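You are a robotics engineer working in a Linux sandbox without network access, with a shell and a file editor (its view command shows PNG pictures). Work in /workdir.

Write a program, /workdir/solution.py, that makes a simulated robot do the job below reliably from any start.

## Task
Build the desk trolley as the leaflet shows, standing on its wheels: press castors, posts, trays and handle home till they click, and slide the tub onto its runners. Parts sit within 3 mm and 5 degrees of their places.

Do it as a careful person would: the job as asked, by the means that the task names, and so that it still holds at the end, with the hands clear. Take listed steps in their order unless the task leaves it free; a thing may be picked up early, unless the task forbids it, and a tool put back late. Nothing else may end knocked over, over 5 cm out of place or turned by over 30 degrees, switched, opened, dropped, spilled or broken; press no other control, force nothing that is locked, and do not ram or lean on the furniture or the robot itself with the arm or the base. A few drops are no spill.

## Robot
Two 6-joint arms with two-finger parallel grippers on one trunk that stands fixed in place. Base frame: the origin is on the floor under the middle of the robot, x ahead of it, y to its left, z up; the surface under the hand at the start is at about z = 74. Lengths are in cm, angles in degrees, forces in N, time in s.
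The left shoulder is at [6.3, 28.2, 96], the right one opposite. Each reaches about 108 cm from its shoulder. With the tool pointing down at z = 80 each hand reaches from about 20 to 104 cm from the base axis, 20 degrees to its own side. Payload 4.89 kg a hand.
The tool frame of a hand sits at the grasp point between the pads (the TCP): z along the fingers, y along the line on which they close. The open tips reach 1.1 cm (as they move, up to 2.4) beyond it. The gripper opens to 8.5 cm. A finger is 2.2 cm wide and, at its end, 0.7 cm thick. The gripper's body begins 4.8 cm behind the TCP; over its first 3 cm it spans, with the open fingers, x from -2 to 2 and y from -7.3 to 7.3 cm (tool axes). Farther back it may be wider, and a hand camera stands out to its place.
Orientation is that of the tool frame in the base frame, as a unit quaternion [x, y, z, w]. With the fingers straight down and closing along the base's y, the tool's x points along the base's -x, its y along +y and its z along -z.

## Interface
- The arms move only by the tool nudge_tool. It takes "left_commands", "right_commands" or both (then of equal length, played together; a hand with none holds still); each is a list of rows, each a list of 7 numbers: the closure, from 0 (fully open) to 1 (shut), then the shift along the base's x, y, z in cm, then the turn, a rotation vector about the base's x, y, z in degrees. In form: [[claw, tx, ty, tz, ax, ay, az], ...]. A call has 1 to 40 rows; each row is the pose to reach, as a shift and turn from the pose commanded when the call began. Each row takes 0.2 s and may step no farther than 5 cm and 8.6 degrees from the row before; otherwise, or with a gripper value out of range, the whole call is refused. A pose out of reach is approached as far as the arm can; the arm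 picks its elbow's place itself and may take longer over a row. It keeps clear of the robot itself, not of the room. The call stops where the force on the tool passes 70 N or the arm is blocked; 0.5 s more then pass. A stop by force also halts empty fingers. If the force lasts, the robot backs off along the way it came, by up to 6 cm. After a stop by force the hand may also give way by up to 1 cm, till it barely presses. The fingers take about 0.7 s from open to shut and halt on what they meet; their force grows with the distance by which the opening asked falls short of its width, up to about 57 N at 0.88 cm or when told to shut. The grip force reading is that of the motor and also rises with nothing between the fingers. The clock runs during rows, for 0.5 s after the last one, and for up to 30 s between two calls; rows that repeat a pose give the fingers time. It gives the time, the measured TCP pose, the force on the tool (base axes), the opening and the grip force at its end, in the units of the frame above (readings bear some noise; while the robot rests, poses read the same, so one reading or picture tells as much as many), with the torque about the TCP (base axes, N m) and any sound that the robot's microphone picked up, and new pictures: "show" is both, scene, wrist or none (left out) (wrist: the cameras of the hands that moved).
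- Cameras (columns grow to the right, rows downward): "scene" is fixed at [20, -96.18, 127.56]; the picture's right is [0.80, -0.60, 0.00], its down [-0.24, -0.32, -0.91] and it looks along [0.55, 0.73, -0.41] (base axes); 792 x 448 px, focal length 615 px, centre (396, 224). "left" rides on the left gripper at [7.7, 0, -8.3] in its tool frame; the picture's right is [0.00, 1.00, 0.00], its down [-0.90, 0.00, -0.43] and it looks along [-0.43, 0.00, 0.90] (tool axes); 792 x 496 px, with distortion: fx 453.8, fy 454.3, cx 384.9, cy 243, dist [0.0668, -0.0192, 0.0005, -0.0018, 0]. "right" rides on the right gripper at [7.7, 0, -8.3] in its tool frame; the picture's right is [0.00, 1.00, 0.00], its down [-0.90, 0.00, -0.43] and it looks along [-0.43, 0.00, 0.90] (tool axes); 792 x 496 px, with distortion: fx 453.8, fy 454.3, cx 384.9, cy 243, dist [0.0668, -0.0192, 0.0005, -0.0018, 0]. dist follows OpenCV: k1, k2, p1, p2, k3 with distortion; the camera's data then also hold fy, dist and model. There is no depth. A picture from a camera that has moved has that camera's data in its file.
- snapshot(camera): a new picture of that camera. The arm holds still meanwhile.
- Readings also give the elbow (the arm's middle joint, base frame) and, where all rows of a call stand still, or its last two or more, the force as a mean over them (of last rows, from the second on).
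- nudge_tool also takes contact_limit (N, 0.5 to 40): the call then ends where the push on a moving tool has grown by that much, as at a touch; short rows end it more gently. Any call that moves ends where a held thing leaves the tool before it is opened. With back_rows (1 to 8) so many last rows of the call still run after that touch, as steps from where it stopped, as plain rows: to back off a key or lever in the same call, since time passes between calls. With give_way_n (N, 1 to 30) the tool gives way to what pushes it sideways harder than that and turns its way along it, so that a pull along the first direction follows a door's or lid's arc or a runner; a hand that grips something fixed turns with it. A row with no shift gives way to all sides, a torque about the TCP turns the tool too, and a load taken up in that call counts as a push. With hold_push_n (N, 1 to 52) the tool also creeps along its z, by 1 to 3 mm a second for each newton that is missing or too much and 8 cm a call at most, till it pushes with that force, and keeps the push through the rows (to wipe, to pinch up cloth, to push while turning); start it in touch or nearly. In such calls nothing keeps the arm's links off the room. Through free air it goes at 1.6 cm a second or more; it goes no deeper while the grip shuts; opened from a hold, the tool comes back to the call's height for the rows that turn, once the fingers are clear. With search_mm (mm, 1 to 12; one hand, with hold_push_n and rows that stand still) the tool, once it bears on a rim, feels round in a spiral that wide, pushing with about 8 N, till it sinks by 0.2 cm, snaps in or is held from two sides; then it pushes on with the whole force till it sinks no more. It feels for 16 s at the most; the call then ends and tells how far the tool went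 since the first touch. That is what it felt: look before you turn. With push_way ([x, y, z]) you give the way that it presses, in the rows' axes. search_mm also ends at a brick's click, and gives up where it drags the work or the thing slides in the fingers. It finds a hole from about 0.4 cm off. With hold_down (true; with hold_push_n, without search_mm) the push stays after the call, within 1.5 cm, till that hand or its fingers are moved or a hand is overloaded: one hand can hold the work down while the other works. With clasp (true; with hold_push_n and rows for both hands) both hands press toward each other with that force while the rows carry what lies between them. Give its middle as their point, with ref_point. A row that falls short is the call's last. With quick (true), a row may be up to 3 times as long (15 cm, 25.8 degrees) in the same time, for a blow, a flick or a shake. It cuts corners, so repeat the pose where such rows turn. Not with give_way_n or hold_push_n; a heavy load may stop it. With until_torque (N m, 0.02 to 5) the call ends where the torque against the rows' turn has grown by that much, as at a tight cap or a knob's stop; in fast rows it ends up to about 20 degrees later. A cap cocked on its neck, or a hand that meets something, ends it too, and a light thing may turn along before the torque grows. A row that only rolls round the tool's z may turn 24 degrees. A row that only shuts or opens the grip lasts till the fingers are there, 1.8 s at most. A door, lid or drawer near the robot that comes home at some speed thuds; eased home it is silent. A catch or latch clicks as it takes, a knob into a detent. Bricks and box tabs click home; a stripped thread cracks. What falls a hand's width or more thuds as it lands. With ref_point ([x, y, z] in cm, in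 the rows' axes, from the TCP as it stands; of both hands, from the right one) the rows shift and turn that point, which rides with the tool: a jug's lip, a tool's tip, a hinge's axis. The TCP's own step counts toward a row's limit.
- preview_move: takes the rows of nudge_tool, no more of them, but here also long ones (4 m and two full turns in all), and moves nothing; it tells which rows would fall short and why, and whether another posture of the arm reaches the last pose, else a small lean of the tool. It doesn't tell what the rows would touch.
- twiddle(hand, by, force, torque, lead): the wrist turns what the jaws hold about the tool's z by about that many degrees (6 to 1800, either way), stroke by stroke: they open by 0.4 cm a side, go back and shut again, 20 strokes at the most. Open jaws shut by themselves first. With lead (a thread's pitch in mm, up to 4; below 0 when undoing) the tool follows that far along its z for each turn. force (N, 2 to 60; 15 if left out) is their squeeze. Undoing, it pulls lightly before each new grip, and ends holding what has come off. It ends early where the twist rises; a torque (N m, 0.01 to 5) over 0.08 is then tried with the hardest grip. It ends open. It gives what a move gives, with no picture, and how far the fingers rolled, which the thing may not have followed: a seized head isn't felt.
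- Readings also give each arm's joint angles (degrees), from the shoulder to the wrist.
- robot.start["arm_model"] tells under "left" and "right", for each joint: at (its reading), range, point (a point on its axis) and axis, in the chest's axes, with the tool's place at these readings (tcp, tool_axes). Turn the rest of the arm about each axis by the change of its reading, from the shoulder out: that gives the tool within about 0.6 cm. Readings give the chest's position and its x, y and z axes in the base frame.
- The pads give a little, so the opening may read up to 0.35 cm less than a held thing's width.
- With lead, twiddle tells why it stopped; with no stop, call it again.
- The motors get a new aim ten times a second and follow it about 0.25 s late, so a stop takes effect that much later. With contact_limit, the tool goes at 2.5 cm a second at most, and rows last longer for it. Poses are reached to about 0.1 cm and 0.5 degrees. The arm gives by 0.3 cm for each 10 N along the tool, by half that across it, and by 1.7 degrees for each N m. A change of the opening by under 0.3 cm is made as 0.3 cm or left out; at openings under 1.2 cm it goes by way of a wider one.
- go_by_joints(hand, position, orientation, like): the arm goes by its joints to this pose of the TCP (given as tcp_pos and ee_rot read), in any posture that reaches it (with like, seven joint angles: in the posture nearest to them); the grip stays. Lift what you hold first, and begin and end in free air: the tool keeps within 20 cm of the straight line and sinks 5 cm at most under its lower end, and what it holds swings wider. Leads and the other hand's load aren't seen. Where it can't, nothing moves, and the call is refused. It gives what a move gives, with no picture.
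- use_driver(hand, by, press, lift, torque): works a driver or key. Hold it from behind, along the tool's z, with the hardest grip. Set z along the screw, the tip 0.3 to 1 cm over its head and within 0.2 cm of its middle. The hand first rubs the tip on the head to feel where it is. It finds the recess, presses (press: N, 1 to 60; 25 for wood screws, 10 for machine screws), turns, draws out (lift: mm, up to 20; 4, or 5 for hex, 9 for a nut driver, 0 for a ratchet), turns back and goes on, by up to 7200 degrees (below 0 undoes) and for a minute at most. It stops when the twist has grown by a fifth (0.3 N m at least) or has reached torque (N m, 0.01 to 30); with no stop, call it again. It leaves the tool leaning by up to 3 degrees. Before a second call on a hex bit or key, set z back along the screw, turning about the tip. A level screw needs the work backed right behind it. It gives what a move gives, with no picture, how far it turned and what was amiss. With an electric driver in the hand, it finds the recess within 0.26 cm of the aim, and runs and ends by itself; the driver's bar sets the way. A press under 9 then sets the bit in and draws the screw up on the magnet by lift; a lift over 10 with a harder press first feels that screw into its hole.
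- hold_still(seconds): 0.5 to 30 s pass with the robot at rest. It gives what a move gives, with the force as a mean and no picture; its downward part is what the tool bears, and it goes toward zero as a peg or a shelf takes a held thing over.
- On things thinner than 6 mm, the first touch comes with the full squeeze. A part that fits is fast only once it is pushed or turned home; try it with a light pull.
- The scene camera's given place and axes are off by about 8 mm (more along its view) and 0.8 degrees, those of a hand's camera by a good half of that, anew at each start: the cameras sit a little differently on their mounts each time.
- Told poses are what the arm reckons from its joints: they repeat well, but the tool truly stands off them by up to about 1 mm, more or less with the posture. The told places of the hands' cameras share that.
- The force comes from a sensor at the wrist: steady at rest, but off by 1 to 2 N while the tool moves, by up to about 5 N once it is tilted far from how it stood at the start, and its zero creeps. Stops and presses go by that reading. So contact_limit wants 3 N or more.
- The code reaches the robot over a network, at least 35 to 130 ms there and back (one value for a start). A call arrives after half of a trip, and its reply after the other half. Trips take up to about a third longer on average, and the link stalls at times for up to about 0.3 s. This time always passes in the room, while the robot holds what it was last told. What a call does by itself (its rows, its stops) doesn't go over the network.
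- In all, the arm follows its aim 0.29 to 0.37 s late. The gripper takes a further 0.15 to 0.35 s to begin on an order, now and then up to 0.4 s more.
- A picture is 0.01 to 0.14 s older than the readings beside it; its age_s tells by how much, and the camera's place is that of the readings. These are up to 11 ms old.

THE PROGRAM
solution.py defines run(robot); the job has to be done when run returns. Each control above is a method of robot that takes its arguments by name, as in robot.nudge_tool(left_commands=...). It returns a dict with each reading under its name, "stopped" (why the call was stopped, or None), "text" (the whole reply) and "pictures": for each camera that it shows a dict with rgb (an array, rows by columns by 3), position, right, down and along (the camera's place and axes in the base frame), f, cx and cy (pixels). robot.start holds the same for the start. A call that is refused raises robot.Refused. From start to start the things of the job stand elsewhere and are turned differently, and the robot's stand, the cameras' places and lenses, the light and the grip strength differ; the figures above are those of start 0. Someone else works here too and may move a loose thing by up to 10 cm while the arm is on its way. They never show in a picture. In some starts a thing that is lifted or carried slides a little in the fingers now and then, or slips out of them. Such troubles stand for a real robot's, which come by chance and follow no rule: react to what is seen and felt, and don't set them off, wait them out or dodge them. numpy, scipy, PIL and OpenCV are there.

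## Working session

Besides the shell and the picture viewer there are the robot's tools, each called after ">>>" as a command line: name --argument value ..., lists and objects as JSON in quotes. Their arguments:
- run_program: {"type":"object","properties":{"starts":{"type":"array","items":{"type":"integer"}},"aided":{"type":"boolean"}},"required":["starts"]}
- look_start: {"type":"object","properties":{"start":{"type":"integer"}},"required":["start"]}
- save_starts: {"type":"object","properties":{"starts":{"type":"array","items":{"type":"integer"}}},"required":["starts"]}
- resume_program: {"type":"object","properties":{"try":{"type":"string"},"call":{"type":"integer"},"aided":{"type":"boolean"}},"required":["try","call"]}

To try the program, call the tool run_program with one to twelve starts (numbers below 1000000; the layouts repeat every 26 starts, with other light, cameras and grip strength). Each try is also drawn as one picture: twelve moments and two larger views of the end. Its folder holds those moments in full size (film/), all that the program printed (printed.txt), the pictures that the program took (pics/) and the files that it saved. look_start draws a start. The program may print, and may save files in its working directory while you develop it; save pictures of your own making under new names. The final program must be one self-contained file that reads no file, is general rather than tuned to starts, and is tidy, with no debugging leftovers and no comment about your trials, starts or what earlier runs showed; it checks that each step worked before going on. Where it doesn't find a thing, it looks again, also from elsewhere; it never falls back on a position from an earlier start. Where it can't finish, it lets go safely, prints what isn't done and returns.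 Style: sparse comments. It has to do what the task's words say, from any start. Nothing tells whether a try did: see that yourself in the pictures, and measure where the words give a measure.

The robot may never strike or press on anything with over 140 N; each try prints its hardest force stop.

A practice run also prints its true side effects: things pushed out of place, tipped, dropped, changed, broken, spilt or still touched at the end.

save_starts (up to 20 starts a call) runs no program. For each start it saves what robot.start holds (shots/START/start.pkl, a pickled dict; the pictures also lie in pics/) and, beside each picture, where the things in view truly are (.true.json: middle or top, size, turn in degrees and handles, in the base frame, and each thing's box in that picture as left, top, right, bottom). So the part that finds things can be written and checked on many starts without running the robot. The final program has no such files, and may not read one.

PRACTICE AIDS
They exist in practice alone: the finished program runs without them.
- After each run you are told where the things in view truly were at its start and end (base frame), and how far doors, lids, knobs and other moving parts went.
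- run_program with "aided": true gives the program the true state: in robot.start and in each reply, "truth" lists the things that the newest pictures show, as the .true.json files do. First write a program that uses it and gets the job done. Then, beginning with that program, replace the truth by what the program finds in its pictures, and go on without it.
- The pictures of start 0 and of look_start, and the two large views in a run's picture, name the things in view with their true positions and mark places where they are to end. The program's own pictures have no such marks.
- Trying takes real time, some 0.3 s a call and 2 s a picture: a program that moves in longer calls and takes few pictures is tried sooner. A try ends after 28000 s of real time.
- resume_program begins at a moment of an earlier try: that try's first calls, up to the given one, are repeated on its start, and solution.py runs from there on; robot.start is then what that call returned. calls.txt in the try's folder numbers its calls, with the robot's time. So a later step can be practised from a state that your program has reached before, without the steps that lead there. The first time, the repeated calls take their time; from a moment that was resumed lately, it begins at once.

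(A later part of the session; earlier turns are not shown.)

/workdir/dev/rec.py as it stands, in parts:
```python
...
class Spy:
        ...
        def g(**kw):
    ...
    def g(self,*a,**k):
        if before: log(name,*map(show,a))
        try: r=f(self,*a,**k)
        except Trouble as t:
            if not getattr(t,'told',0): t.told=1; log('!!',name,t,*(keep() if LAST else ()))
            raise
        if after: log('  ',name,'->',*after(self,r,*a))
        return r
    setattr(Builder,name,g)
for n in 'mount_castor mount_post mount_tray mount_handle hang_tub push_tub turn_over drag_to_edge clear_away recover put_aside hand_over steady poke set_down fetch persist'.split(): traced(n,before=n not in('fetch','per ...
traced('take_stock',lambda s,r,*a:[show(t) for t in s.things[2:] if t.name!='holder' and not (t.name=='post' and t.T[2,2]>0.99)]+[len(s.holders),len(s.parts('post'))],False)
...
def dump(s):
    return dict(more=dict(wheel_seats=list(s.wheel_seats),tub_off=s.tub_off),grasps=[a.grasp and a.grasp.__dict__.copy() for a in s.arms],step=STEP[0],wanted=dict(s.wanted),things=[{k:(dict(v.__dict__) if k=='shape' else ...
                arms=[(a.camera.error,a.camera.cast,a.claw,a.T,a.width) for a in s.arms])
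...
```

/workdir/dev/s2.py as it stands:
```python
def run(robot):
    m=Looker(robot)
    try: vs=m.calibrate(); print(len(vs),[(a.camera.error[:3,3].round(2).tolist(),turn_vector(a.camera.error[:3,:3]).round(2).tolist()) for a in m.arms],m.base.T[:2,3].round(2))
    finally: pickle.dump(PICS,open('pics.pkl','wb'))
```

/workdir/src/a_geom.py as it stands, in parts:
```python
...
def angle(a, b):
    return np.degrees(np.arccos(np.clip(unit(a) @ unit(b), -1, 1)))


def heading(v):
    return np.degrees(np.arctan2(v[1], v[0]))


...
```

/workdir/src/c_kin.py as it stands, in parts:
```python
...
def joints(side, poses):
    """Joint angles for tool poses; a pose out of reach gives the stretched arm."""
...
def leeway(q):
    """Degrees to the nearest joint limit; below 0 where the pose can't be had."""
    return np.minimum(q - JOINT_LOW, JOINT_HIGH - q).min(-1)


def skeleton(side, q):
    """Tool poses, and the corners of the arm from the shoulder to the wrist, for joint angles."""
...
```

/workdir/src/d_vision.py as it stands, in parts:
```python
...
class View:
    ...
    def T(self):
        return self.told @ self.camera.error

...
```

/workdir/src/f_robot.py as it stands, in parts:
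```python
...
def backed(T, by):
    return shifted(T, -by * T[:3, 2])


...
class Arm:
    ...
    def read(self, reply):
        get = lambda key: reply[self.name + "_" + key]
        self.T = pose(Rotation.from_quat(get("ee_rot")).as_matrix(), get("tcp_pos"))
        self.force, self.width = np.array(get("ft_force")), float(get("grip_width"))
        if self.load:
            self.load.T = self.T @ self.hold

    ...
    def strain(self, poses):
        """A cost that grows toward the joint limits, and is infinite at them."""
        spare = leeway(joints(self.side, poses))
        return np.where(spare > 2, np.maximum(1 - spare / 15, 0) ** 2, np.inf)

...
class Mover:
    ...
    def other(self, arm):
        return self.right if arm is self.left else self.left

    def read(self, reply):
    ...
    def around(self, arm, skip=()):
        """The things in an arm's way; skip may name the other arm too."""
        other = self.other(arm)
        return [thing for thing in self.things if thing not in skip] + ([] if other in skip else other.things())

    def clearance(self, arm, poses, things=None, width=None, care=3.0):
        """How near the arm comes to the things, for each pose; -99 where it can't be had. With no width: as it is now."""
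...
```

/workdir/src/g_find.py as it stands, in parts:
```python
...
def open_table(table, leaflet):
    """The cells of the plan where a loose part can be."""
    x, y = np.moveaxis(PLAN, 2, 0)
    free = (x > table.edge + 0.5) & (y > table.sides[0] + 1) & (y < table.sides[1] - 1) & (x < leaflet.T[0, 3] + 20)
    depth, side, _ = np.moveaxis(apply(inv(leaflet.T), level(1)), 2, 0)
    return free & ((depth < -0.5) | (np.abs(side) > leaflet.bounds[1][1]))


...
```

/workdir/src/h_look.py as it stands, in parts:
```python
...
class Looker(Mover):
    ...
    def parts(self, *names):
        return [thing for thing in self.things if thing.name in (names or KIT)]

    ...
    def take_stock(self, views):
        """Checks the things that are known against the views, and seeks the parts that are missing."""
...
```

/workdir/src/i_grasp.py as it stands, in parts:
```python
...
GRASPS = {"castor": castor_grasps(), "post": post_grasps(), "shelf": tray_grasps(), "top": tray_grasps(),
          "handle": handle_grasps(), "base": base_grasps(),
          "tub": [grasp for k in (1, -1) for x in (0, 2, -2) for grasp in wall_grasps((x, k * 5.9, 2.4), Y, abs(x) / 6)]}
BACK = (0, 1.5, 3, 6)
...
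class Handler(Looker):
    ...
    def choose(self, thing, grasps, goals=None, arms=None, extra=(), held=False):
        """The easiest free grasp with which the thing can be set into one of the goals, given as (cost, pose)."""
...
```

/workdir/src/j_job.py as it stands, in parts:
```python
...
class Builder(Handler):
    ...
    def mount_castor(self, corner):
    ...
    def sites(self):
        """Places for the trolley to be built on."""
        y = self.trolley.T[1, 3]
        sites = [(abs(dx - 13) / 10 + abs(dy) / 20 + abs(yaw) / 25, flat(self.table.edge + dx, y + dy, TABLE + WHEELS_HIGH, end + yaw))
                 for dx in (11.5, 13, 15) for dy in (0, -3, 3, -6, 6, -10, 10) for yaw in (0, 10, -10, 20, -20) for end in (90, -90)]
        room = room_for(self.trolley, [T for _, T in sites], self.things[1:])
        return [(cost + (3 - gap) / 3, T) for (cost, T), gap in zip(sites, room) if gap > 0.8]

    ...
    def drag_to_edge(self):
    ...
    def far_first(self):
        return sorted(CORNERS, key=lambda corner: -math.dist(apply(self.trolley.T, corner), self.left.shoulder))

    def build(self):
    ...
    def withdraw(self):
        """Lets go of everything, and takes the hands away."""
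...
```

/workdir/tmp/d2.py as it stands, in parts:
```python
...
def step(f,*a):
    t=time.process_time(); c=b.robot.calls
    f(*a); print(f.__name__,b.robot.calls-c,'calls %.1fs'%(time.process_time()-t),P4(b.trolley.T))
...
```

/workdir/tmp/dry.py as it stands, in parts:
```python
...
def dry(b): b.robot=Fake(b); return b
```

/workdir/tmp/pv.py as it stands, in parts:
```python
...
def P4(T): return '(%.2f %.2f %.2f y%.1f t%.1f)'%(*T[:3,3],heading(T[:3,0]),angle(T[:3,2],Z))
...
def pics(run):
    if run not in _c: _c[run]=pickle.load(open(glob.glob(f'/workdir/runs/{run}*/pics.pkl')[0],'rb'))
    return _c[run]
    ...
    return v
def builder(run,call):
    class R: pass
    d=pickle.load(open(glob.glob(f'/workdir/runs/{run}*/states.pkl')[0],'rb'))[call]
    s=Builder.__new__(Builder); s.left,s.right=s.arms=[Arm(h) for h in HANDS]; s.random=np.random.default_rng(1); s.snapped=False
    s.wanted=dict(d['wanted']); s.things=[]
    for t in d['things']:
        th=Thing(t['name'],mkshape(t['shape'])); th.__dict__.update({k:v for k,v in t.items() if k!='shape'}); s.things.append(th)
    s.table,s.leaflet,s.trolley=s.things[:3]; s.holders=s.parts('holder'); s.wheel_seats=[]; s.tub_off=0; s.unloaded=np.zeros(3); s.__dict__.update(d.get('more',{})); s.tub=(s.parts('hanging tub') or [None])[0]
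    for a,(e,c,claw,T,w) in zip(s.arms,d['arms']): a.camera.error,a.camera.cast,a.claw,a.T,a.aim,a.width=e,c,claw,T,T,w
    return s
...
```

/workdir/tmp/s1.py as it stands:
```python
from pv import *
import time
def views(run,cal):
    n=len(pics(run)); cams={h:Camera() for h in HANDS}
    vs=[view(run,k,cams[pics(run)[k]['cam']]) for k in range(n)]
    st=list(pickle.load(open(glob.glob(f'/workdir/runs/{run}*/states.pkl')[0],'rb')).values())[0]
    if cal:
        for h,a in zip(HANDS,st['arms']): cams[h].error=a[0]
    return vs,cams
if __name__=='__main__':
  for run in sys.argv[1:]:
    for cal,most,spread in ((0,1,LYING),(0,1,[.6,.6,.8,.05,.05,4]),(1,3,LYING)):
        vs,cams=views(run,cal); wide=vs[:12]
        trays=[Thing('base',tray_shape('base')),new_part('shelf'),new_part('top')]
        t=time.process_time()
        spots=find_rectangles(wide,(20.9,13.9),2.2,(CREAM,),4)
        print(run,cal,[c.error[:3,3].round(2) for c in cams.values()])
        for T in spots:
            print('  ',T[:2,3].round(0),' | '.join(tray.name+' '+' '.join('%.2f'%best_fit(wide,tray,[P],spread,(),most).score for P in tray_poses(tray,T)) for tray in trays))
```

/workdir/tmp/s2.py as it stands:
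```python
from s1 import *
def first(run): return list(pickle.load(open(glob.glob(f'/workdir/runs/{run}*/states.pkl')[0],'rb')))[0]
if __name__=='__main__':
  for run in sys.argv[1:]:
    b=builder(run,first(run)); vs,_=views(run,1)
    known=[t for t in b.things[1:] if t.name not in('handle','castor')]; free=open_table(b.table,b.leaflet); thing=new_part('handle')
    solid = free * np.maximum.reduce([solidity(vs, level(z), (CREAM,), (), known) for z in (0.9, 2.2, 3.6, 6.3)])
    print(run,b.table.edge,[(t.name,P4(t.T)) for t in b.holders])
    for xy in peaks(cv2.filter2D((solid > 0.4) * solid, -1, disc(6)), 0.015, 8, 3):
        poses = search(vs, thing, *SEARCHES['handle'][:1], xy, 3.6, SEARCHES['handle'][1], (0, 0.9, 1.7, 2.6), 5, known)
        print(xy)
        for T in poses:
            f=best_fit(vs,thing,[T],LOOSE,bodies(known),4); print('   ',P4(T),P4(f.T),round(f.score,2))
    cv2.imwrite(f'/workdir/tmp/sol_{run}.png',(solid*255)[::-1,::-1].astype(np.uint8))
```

View /workdir/tmp/a.png

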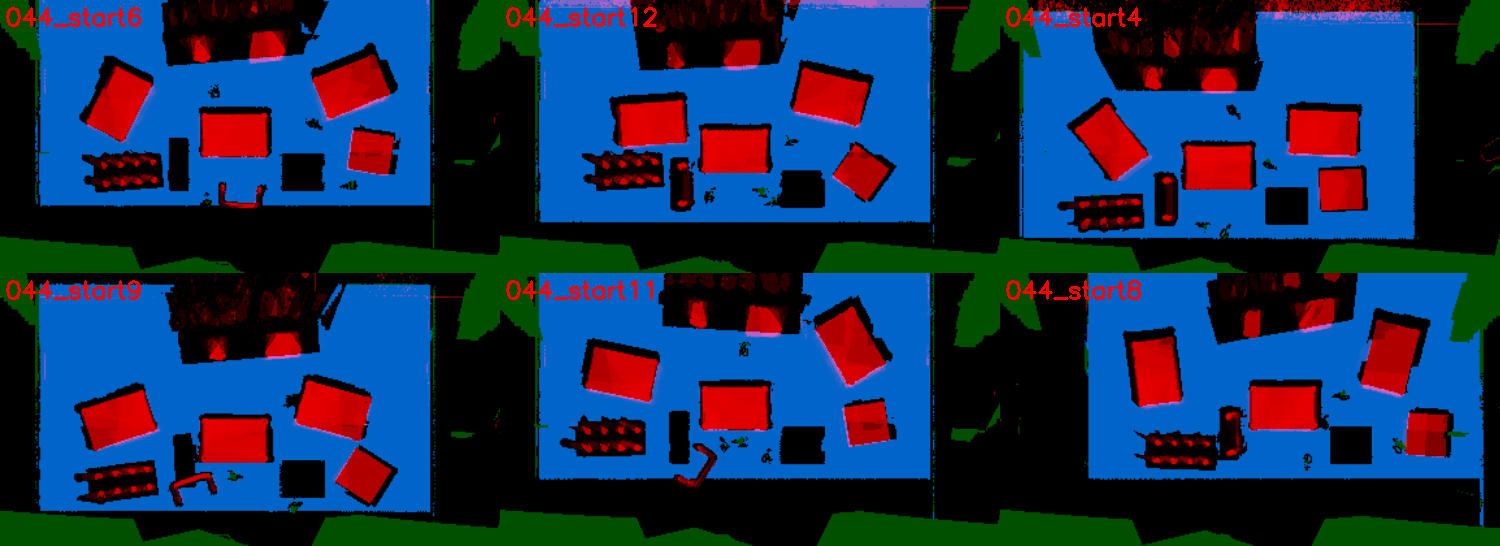

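```bash
cd /workdir && python3 - <<'EOF'
p='src/g_find.py'; s=open(p).read()
s=s.replace("free = (x > table.edge + 0.5) & (y > table.sides[0] + 1) & (y < table.sides[1] - 1) & (x < leaflet.T[0, 3] + 20)",
"free = (x > table.edge - 2) & (y > table.sides[0] + 1) & (y < table.sides[1] - 1) & (x < min(table.edge + 55, 114))")
open(p,'w').write(s)
EOF
cd tmp && cat > s4.py <<'EOF'
"""redo take_stock offline -> tmp/states/N.pkl"""
from s2 import *
os.makedirs('/workdir/tmp/states',exist_ok=True)
for run in sys.argv[1:]:
    b=builder(run,first(run)); vs,_=views(run,1)
    if not b.parts('handle'): b.things=[t for t in b.things if t.name!='castor']; b.take_stock(vs); print(run,[(t.name,P4(t.T)) for t in b.parts('handle','castor')])
    d=pickle.load(open(glob.glob(f'/workdir/runs/{run}*/states.pkl')[0],'rb'))[first(run)]
    d['things']=[{k:(dict(v.__dict__) if k=='shape' else v) for k,v in t.__dict__.items() if k!='crate'} for t in b.things]
    pickle.dump(d,open('/workdir/tmp/states/%s.pkl'%run.split('start')[1],'wb'))
EOF
sed -i "s|glob.glob(f'/workdir/runs/{run}\*/pics.pkl')\[0\]|(glob.glob(f'/workdir/runs/{run}/pics.pkl')+glob.glob(f'/workdir/runs/{run}*/pics.pkl'))[0]|; s|d=pickle.load(open(glob.glob(f'/workdir/runs/{run}\*/states.pkl')\[0\],'rb'))\[call\]|d=pickle.load(open(f'/workdir/tmp/states/{run}.pkl','rb')) if call is None else states(run)[call]|; s|^def builder|def states(run): return pickle.load(open((glob.glob(f'/workdir/runs/{run}/states.pkl')+glob.glob(f'/workdir/runs/{run}*/states.pkl'))[0],'rb'))\ndef builder|" pv.py
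sed -i "s|list(pickle.load(open(glob.glob(f'/workdir/runs/{run}\*/states.pkl')\[0\],'rb')).values())\[0\]|list(states(run).values())[0]|" s1.py
sed -i "s|pickle.load(open(glob.glob(f'/workdir/runs/{run}\*/states.pkl')\[0\],'rb'))|states(run)|" s2.py s4.py
python3 s4.py 043_start2 043_start10 $(cd ../runs; ls -d 044_*)
cat > d3.py <<'EOF'
from dry import *
import traceback
def go(n):
    b=dry(builder(n,None)); out=[]; t0=time.process_time()
    _choose=b.choose
    def pick(arm,thing,grasp,_p=b.pick): out.append(arm.name[0].upper()); _p(arm,thing,grasp)
    b.pick=pick
    def persist(step,*a):
        t=time.process_time(); out.append(' '+step.__name__.replace('mount_','')[:2])
        try: step(*a)
        except Trouble as e:
            out.append(f'[!{e}]')
            for arm in b.arms: arm.grasp=arm.load=None
            raise
        if time.process_time()-t>6: out.append('(%.0fs)'%(time.process_time()-t))
        if step.__name__=='turn_over': out.append('<%.0f,%.0f,%.0f>'%(b.trolley.T[0,3]-b.table.edge,b.trolley.T[1,3],heading(b.trolley.T[:3,0])))
    b.persist=persist; b.calibrate=lambda: None
    try: b.build(); b.withdraw()
    except Trouble: pass
    except Exception: out.append(traceback.format_exc()[-500:])
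    print(n,''.join(out),b.robot.calls,'%.0fs'%(time.process_time()-t0),flush=True)
if __name__=='__main__':
    import multiprocessing as mp
    mp.Pool(2).map(go,sys.argv[1:] or sorted([f[:-4] for f in os.listdir('states')],key=int),1)
EOF
OMP_NUM_THREADS=1 python3 d3.py
```

```text
044_start12 [('handle', '(70.93 10.10 75.98 y-89.3 t0.3)'), ('castor', '(69.09 -12.60 75.01 y-97.1 t53.4)'), ('castor', '(84.15 -25.04 74.48 y-94.3 t82.0)'), ('castor', '(69.01 0.30 74.86 y153.5 t50.8)'), ('castor', '(65.15 -16.42 75.23 y-3.2 t83.5)')]
044_start6 [('handle', '(69.64 -8.40 76.45 y176.5 t132.5)'), ('castor', '(88.51 -32.08 74.90 y52.9 t51.0)'), ('castor', '(100.75 -0.43 74.88 y-177.8 t51.8)'), ('castor', '(67.46 1.99 74.92 y-174.8 t51.0)'), ('castor', '(70.40 -39.73 74.98 y-88.4 t52.4)')]
2  caR caR caR ca[!the castor can't be gripped where it lies] 81 6s
1  caR caR caR caR tuL<12,-11,-90> poR poL poL poL trL poR poL poL poL trR haL haR pu 442 16s
4  caL caR caR caR tu[!the base can't be turned over] 158 4s
3  caR caR caL caL tuL<12,-6,-90> poL poL poL poL trL poL poL poL poL trR haL[!there is no room to pass the handle on] 350 24s
6  caR caR caR ca[!the castor can't be gripped where it lies] 74 4s
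5  caR caR caR caR tuL<12,-8,-90> poL poL poL poL trL poL poL poL poL trR haL[!there is no room to pass the handle on] 350 19s
7  caR caR caR ca[!the castor can't be gripped where it lies] 79 9s
8  caR caR ca[!the castor can't be gripped where it lies] 55 6s
9  caL caL caR ca[!the castor can't be gripped where it lies] 78 8s
10  caR caR caR ca[!the castor can't be gripped where it lies] 81 7s
11  caR caR caR caR tuL[!there is no free spot for the handle] 107 8s
12  caR caR caL caR tuL<12,-7,-90> poL poL poL poL trL poL poL poL poL trR haL haR pu 430 18s
14  caR caR caR ca[!the castor can't be gripped where it lies] 75 4s
13  caR caR caR caR tuL<12,-17,-90> poR poL poL poL trL poR poL poL poL trR haL haR pu 436 17s
```

```bash
cd /workdir
cd tmp && cat > d4.py <<'EOF'
from dry import *
G_=GRASPS['castor']
for n in sys.argv[1:] or sorted([f[:-4] for f in os.listdir('states')],key=int):
    b=builder(n,None)
    for c in b.parts('castor'):
        p=b.choose(c,G_)
        if p and p.cost<1.5 and p.grasp.swings: continue
        picks=c.T@np.array([g.T for g in G_]); info=[]
        for arm in b.arms:
            ok=np.nonzero(np.isfinite(arm.strain(picks))&(picks[:,2,2]<0))[0]
            best=(-9,)
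            for k in ok:
                poses=[backed(picks[k],by) for by in BACK]; ts=b.around(arm,[b.other(arm),c])
                r=b.clearance(arm,poses,ts,G_[k].opening,1.0).min()
                if r>best[0]: best=(round(r,2),min(ts,key=lambda t:b.clearance(arm,poses,[t],G_[k].opening,1.0).min()).name,G_[k].swings,round(angle(picks[k][:3,2],-Z)))
            info.append((len(ok),best))
        print(n,P4(c.T),'axle tilt %.0f'%np.degrees(np.arcsin(abs(c.T[2,1]))),p and (round(p.cost,1),p.arm.name,p.grasp.swings),info)
EOF
python3 d4.py 2>&1 | sed 's/np.float64//g'
```

```text
2 (85.56 -45.47 75.02 y85.2 t51.2) axle tilt 1 None [(0, (-9,)), (186, ((-0.26), 'top', True, 51))]
3 (75.40 -27.28 76.05 y3.2 t73.4) axle tilt 73 ((1.5), 'right', False) [(120, ((0.86), 'holder', False, 19)), (90, ((0.86), 'holder', False, 19))]
5 (99.39 -15.62 74.92 y81.6 t62.1) axle tilt 62 ((1.1), 'right', False) [(12, ((-3.97), 'base', True, 62)), (128, ((1.0), 'table', False, 27))]
7 (92.51 -6.20 75.37 y-163.5 t89.5) axle tilt 90 None [(86, ((-0.61), 'base', False, 35)), (36, (-9,))]
7 (68.93 4.38 74.62 y99.5 t67.7) axle tilt 64 ((1.9), 'left', False) [(102, ((0.38), 'holder', False, 17)), (6, ((0.38), 'holder', False, 17))]
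8 (82.97 -34.54 74.99 y161.4 t50.1) axle tilt 1 None [(6, ((-5.95), 'post', False, 59)), (150, ((-0.57), 'base', True, 22))]
8 (75.91 -55.50 74.82 y-147.7 t50.6) axle tilt 2 None [(0, (-9,)), (180, ((0.4), 'tub', True, 45))]
9 (87.04 -22.85 75.26 y-127.2 t94.1) axle tilt 86 None [(0, (-9,)), (120, ((-8.98), 'table', True, 86))]
9 (61.75 -26.57 74.95 y41.1 t67.2) axle tilt 67 ((2.2), 'left', False) [(149, ((0.2), 'holder', False, 13)), (144, ((0.2), 'holder', False, 13))]
10 (90.51 -20.91 74.72 y62.7 t65.7) axle tilt 63 None [(72, ((-1.6), 'table', True, 63)), (132, ((-0.19), 'base', False, 15))]
12 (65.15 -16.42 75.23 y-3.2 t83.5) axle tilt 83 ((1.4), 'right', False) [(36, ((-2.59), 'table', True, 89)), (90, ((1.0), 'table', False, 28))]
14 (76.20 -23.64 74.80 y9.7 t65.0) axle tilt 65 None [(0, (-9,)), (126, ((-0.87), 'base', False, 30))]
14 (74.84 -47.19 74.88 y99.2 t64.3) axle tilt 64 ((1.4), 'right', False) [(0, (-9,)), (50, ((0.79), 'holder', False, 10))]
```

```bash
cd /workdir
cd tmp && cat > d5.py <<'EOF'
from dry import *
b=dry(builder('4',None))
for c in b.far_first(): b.mount_castor(c)
b.drag_to_edge(); print(P4(b.trolley.T),b.table.edge,[(t.name,P4(t.T)) for t in b.holders])
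G_=GRASPS['base']; sites=b.sites(); print(len(sites))
for arm in b.arms:
    for g in G_:
        T=b.trolley.T@g.T
        if T[0,2]<0 or abs(g.T[0,3]+g.T[0,2]*1.2)>.1 : continue
        q=joints(arm.side,[T])[0]; poses=[backed(T,by) for by in BACK]
        w=skeleton(arm.side,joints(arm.side,poses))[1][:,-1]
        print(arm.name,'head %.0f'%heading(T[:3,2]),'camy %.0f'%T[1,0],q.round(0),leeway(q).round(0),np.hypot(w[:,0],w[:,1]).round(0),b.clearance(arm,poses,b.around(arm,[b.other(arm),b.trolley]),4.6,1).round(1), np.isfinite(arm.strain(np.array([s@g.T for _,s in sites]))).sum())
EOF
python3 d5.py
```

```text
(57.95 -1.53 76.60 y90.0 t180.0) 54.599999999999994 [('holder', '(62.44 31.62 74.01 y92.4 t0.0)'), ('holder', '(64.23 -21.58 74.00 y-180.0 t0.0)'), ('holder', '(66.54 14.77 74.01 y0.1 t0.0)')]
30
left head 0 camy -1 [ 48.  79.  94. 263. 138.  90.] 6.0 [27. 26. 24. 21.] [-99. -99. -99. -99.] 15
left head 0 camy -1 [ 48.  79.  94. 263. 138.  90.] 6.0 [27. 25. 24. 21.] [-99. -99. -99. -99.] 15
left head 12 camy -1 [ 51.  80.  85. 255. 153.  90.] 12.0 [29. 27. 26. 23.] [  1. -99. -99. -99.] 15
left head -12 camy -1 [ 43.  78. 101. 270. 121.  90.] -1.0 [28. 27. 25. 22.] [-99. -99. -99. -99.] 12
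left head 24 camy -1 [ 53.  83.  75. 247. 167.  90.] -2.0 [32. 31. 30. 28.] [-99. -99. -99. -99.] 14
left head -24 camy -1 [ 36.  79. 106. 275. 102.  90.] -6.0 [31. 30. 28. 26.] [-99. -99. -99. -99.] 9
left head 36 camy -1 [ 54.  86.  63. 239. 180.  90.] -15.0 [36. 35. 35. 34.] [-99. -99. -99. -99.] 15
left head -36 camy -1 [ 27.  79. 109. 278.  81.  90.] -9.0 [35. 34. 33. 32.] [-99. -99. -99. -99.] 6
left head 0 camy 1 [ 48.  79.  94. 263. 138. -90.] 6.0 [27. 26. 24. 21.] [-99. -99. -99. -99.] 15
left head 0 camy 1 [ 48.  79.  94. 263. 138. -90.] 6.0 [27. 25. 24. 21.] [-99. -99. -99. -99.] 15
left head -12 camy 1 [ 43.  78. 101. 270. 121. -90.] -1.0 [28. 27. 25. 22.] [-99. -99. -99. -99.] 12
left head 12 camy 1 [ 51.  80.  85. 255. 153. -90.] 12.0 [29. 27. 26. 23.] [  1. -99. -99. -99.] 15
left head -24 camy 1 [ 36.  79. 106. 275. 102. -90.] -6.0 [31. 30. 28. 26.] [-99. -99. -99. -99.] 9
left head 24 camy 1 [ 53.  83.  75. 247. 167. -90.] -2.0 [32. 31. 30. 28.] [-99. -99. -99. -99.] 14
left head -36 camy 1 [ 27.  79. 109. 278.  81. -90.] -9.0 [35. 34. 33. 32.] [-99. -99. -99. -99.] 6
left head 36 camy 1 [ 54.  86.  63. 239. 180. -90.] -15.0 [36. 35. 35. 34.] [-99. -99. -99. -99.] 15
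right head 0 camy -1 [ 45.  79.  99. 267. 135. -90.] 2.0 [27. 26. 24. 21.] [-99. -99. -99. -99.] 13
right head 0 camy -1 [ 46.  79.  99. 267. 136. -90.] 2.0 [27. 25. 24. 21.] [-99. -99. -99. -99.] 13
right head 12 camy -1 [ 39.  79. 105. 274. 117. -90.] -5.0 [29. 27. 26. 23.] [-99. -99. -99. -99.] 13
right head -12 camy -1 [ 49.  79.  90. 260. 151. -90.] 9.0 [28. 27. 25. 22.] [  1. -99. -99. -99.] 12
right head 24 camy -1 [ 32.  79. 110. 279.  98. -90.] -10.0 [32. 31. 30. 28.] [-99. -99. -99. -99.] 9
right head -24 camy -1 [ 51.  81.  81. 252. 165. -90.] -0.0 [31. 30. 28. 26.] [-99. -99. -99. -99.] 10
right head 36 camy -1 [ 23.  80. 112. 282.  77. -90.] -13.0 [36. 35. 35. 34.] [-99. -99. -99. -99.] 6
right head -36 camy -1 [ 52.  84.  69. 244. 178. -90.] -13.0 [35. 34. 33. 32.] [-99. -99. -99. -99.] 10
right head 0 camy 1 [ 45.  79.  99. 267. 135.  90.] 2.0 [27. 26. 24. 21.] [-99. -99. -99. -99.] 13
right head 0 camy 1 [ 46.  79.  99. 267. 136.  90.] 2.0 [27. 25. 24. 21.] [-99. -99. -99. -99.] 13
right head -12 camy 1 [ 49.  79.  90. 260. 151.  90.] 9.0 [28. 27. 25. 22.] [  1. -99. -99. -99.] 12
right head 12 camy 1 [ 39.  79. 105. 274. 117.  90.] -5.0 [29. 27. 26. 23.] [-99. -99. -99. -99.] 13
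right head -24 camy 1 [ 51.  81.  81. 252. 165.  90.] -0.0 [31. 30. 28. 26.] [-99. -99. -99. -99.] 10
right head 24 camy 1 [ 32.  79. 110. 279.  98.  90.] -10.0 [32. 31. 30. 28.] [-99. -99. -99. -99.] 9
right head -36 camy 1 [ 52.  84.  69. 244. 178.  90.] -13.0 [35. 34. 33. 32.] [-99. -99. -99. -99.] 10
right head 36 camy 1 [ 23.  80. 112. 282.  77.  90.] -13.0 [36. 35. 35. 34.] [-99. -99. -99. -99.] 6
```

```bash
cd /workdir && ls && wc -l src/*
```

```text
dev
pics
runs
shots
solution.py
src
start0
tmp
   108 src/a_geom.py
   141 src/b_shape.py
    90 src/c_kin.py
   241 src/d_vision.py
   154 src/e_parts.py
   256 src/f_robot.py
   288 src/g_find.py
   207 src/h_look.py
   265 src/i_grasp.py
   440 src/j_job.py
  2190 total
```

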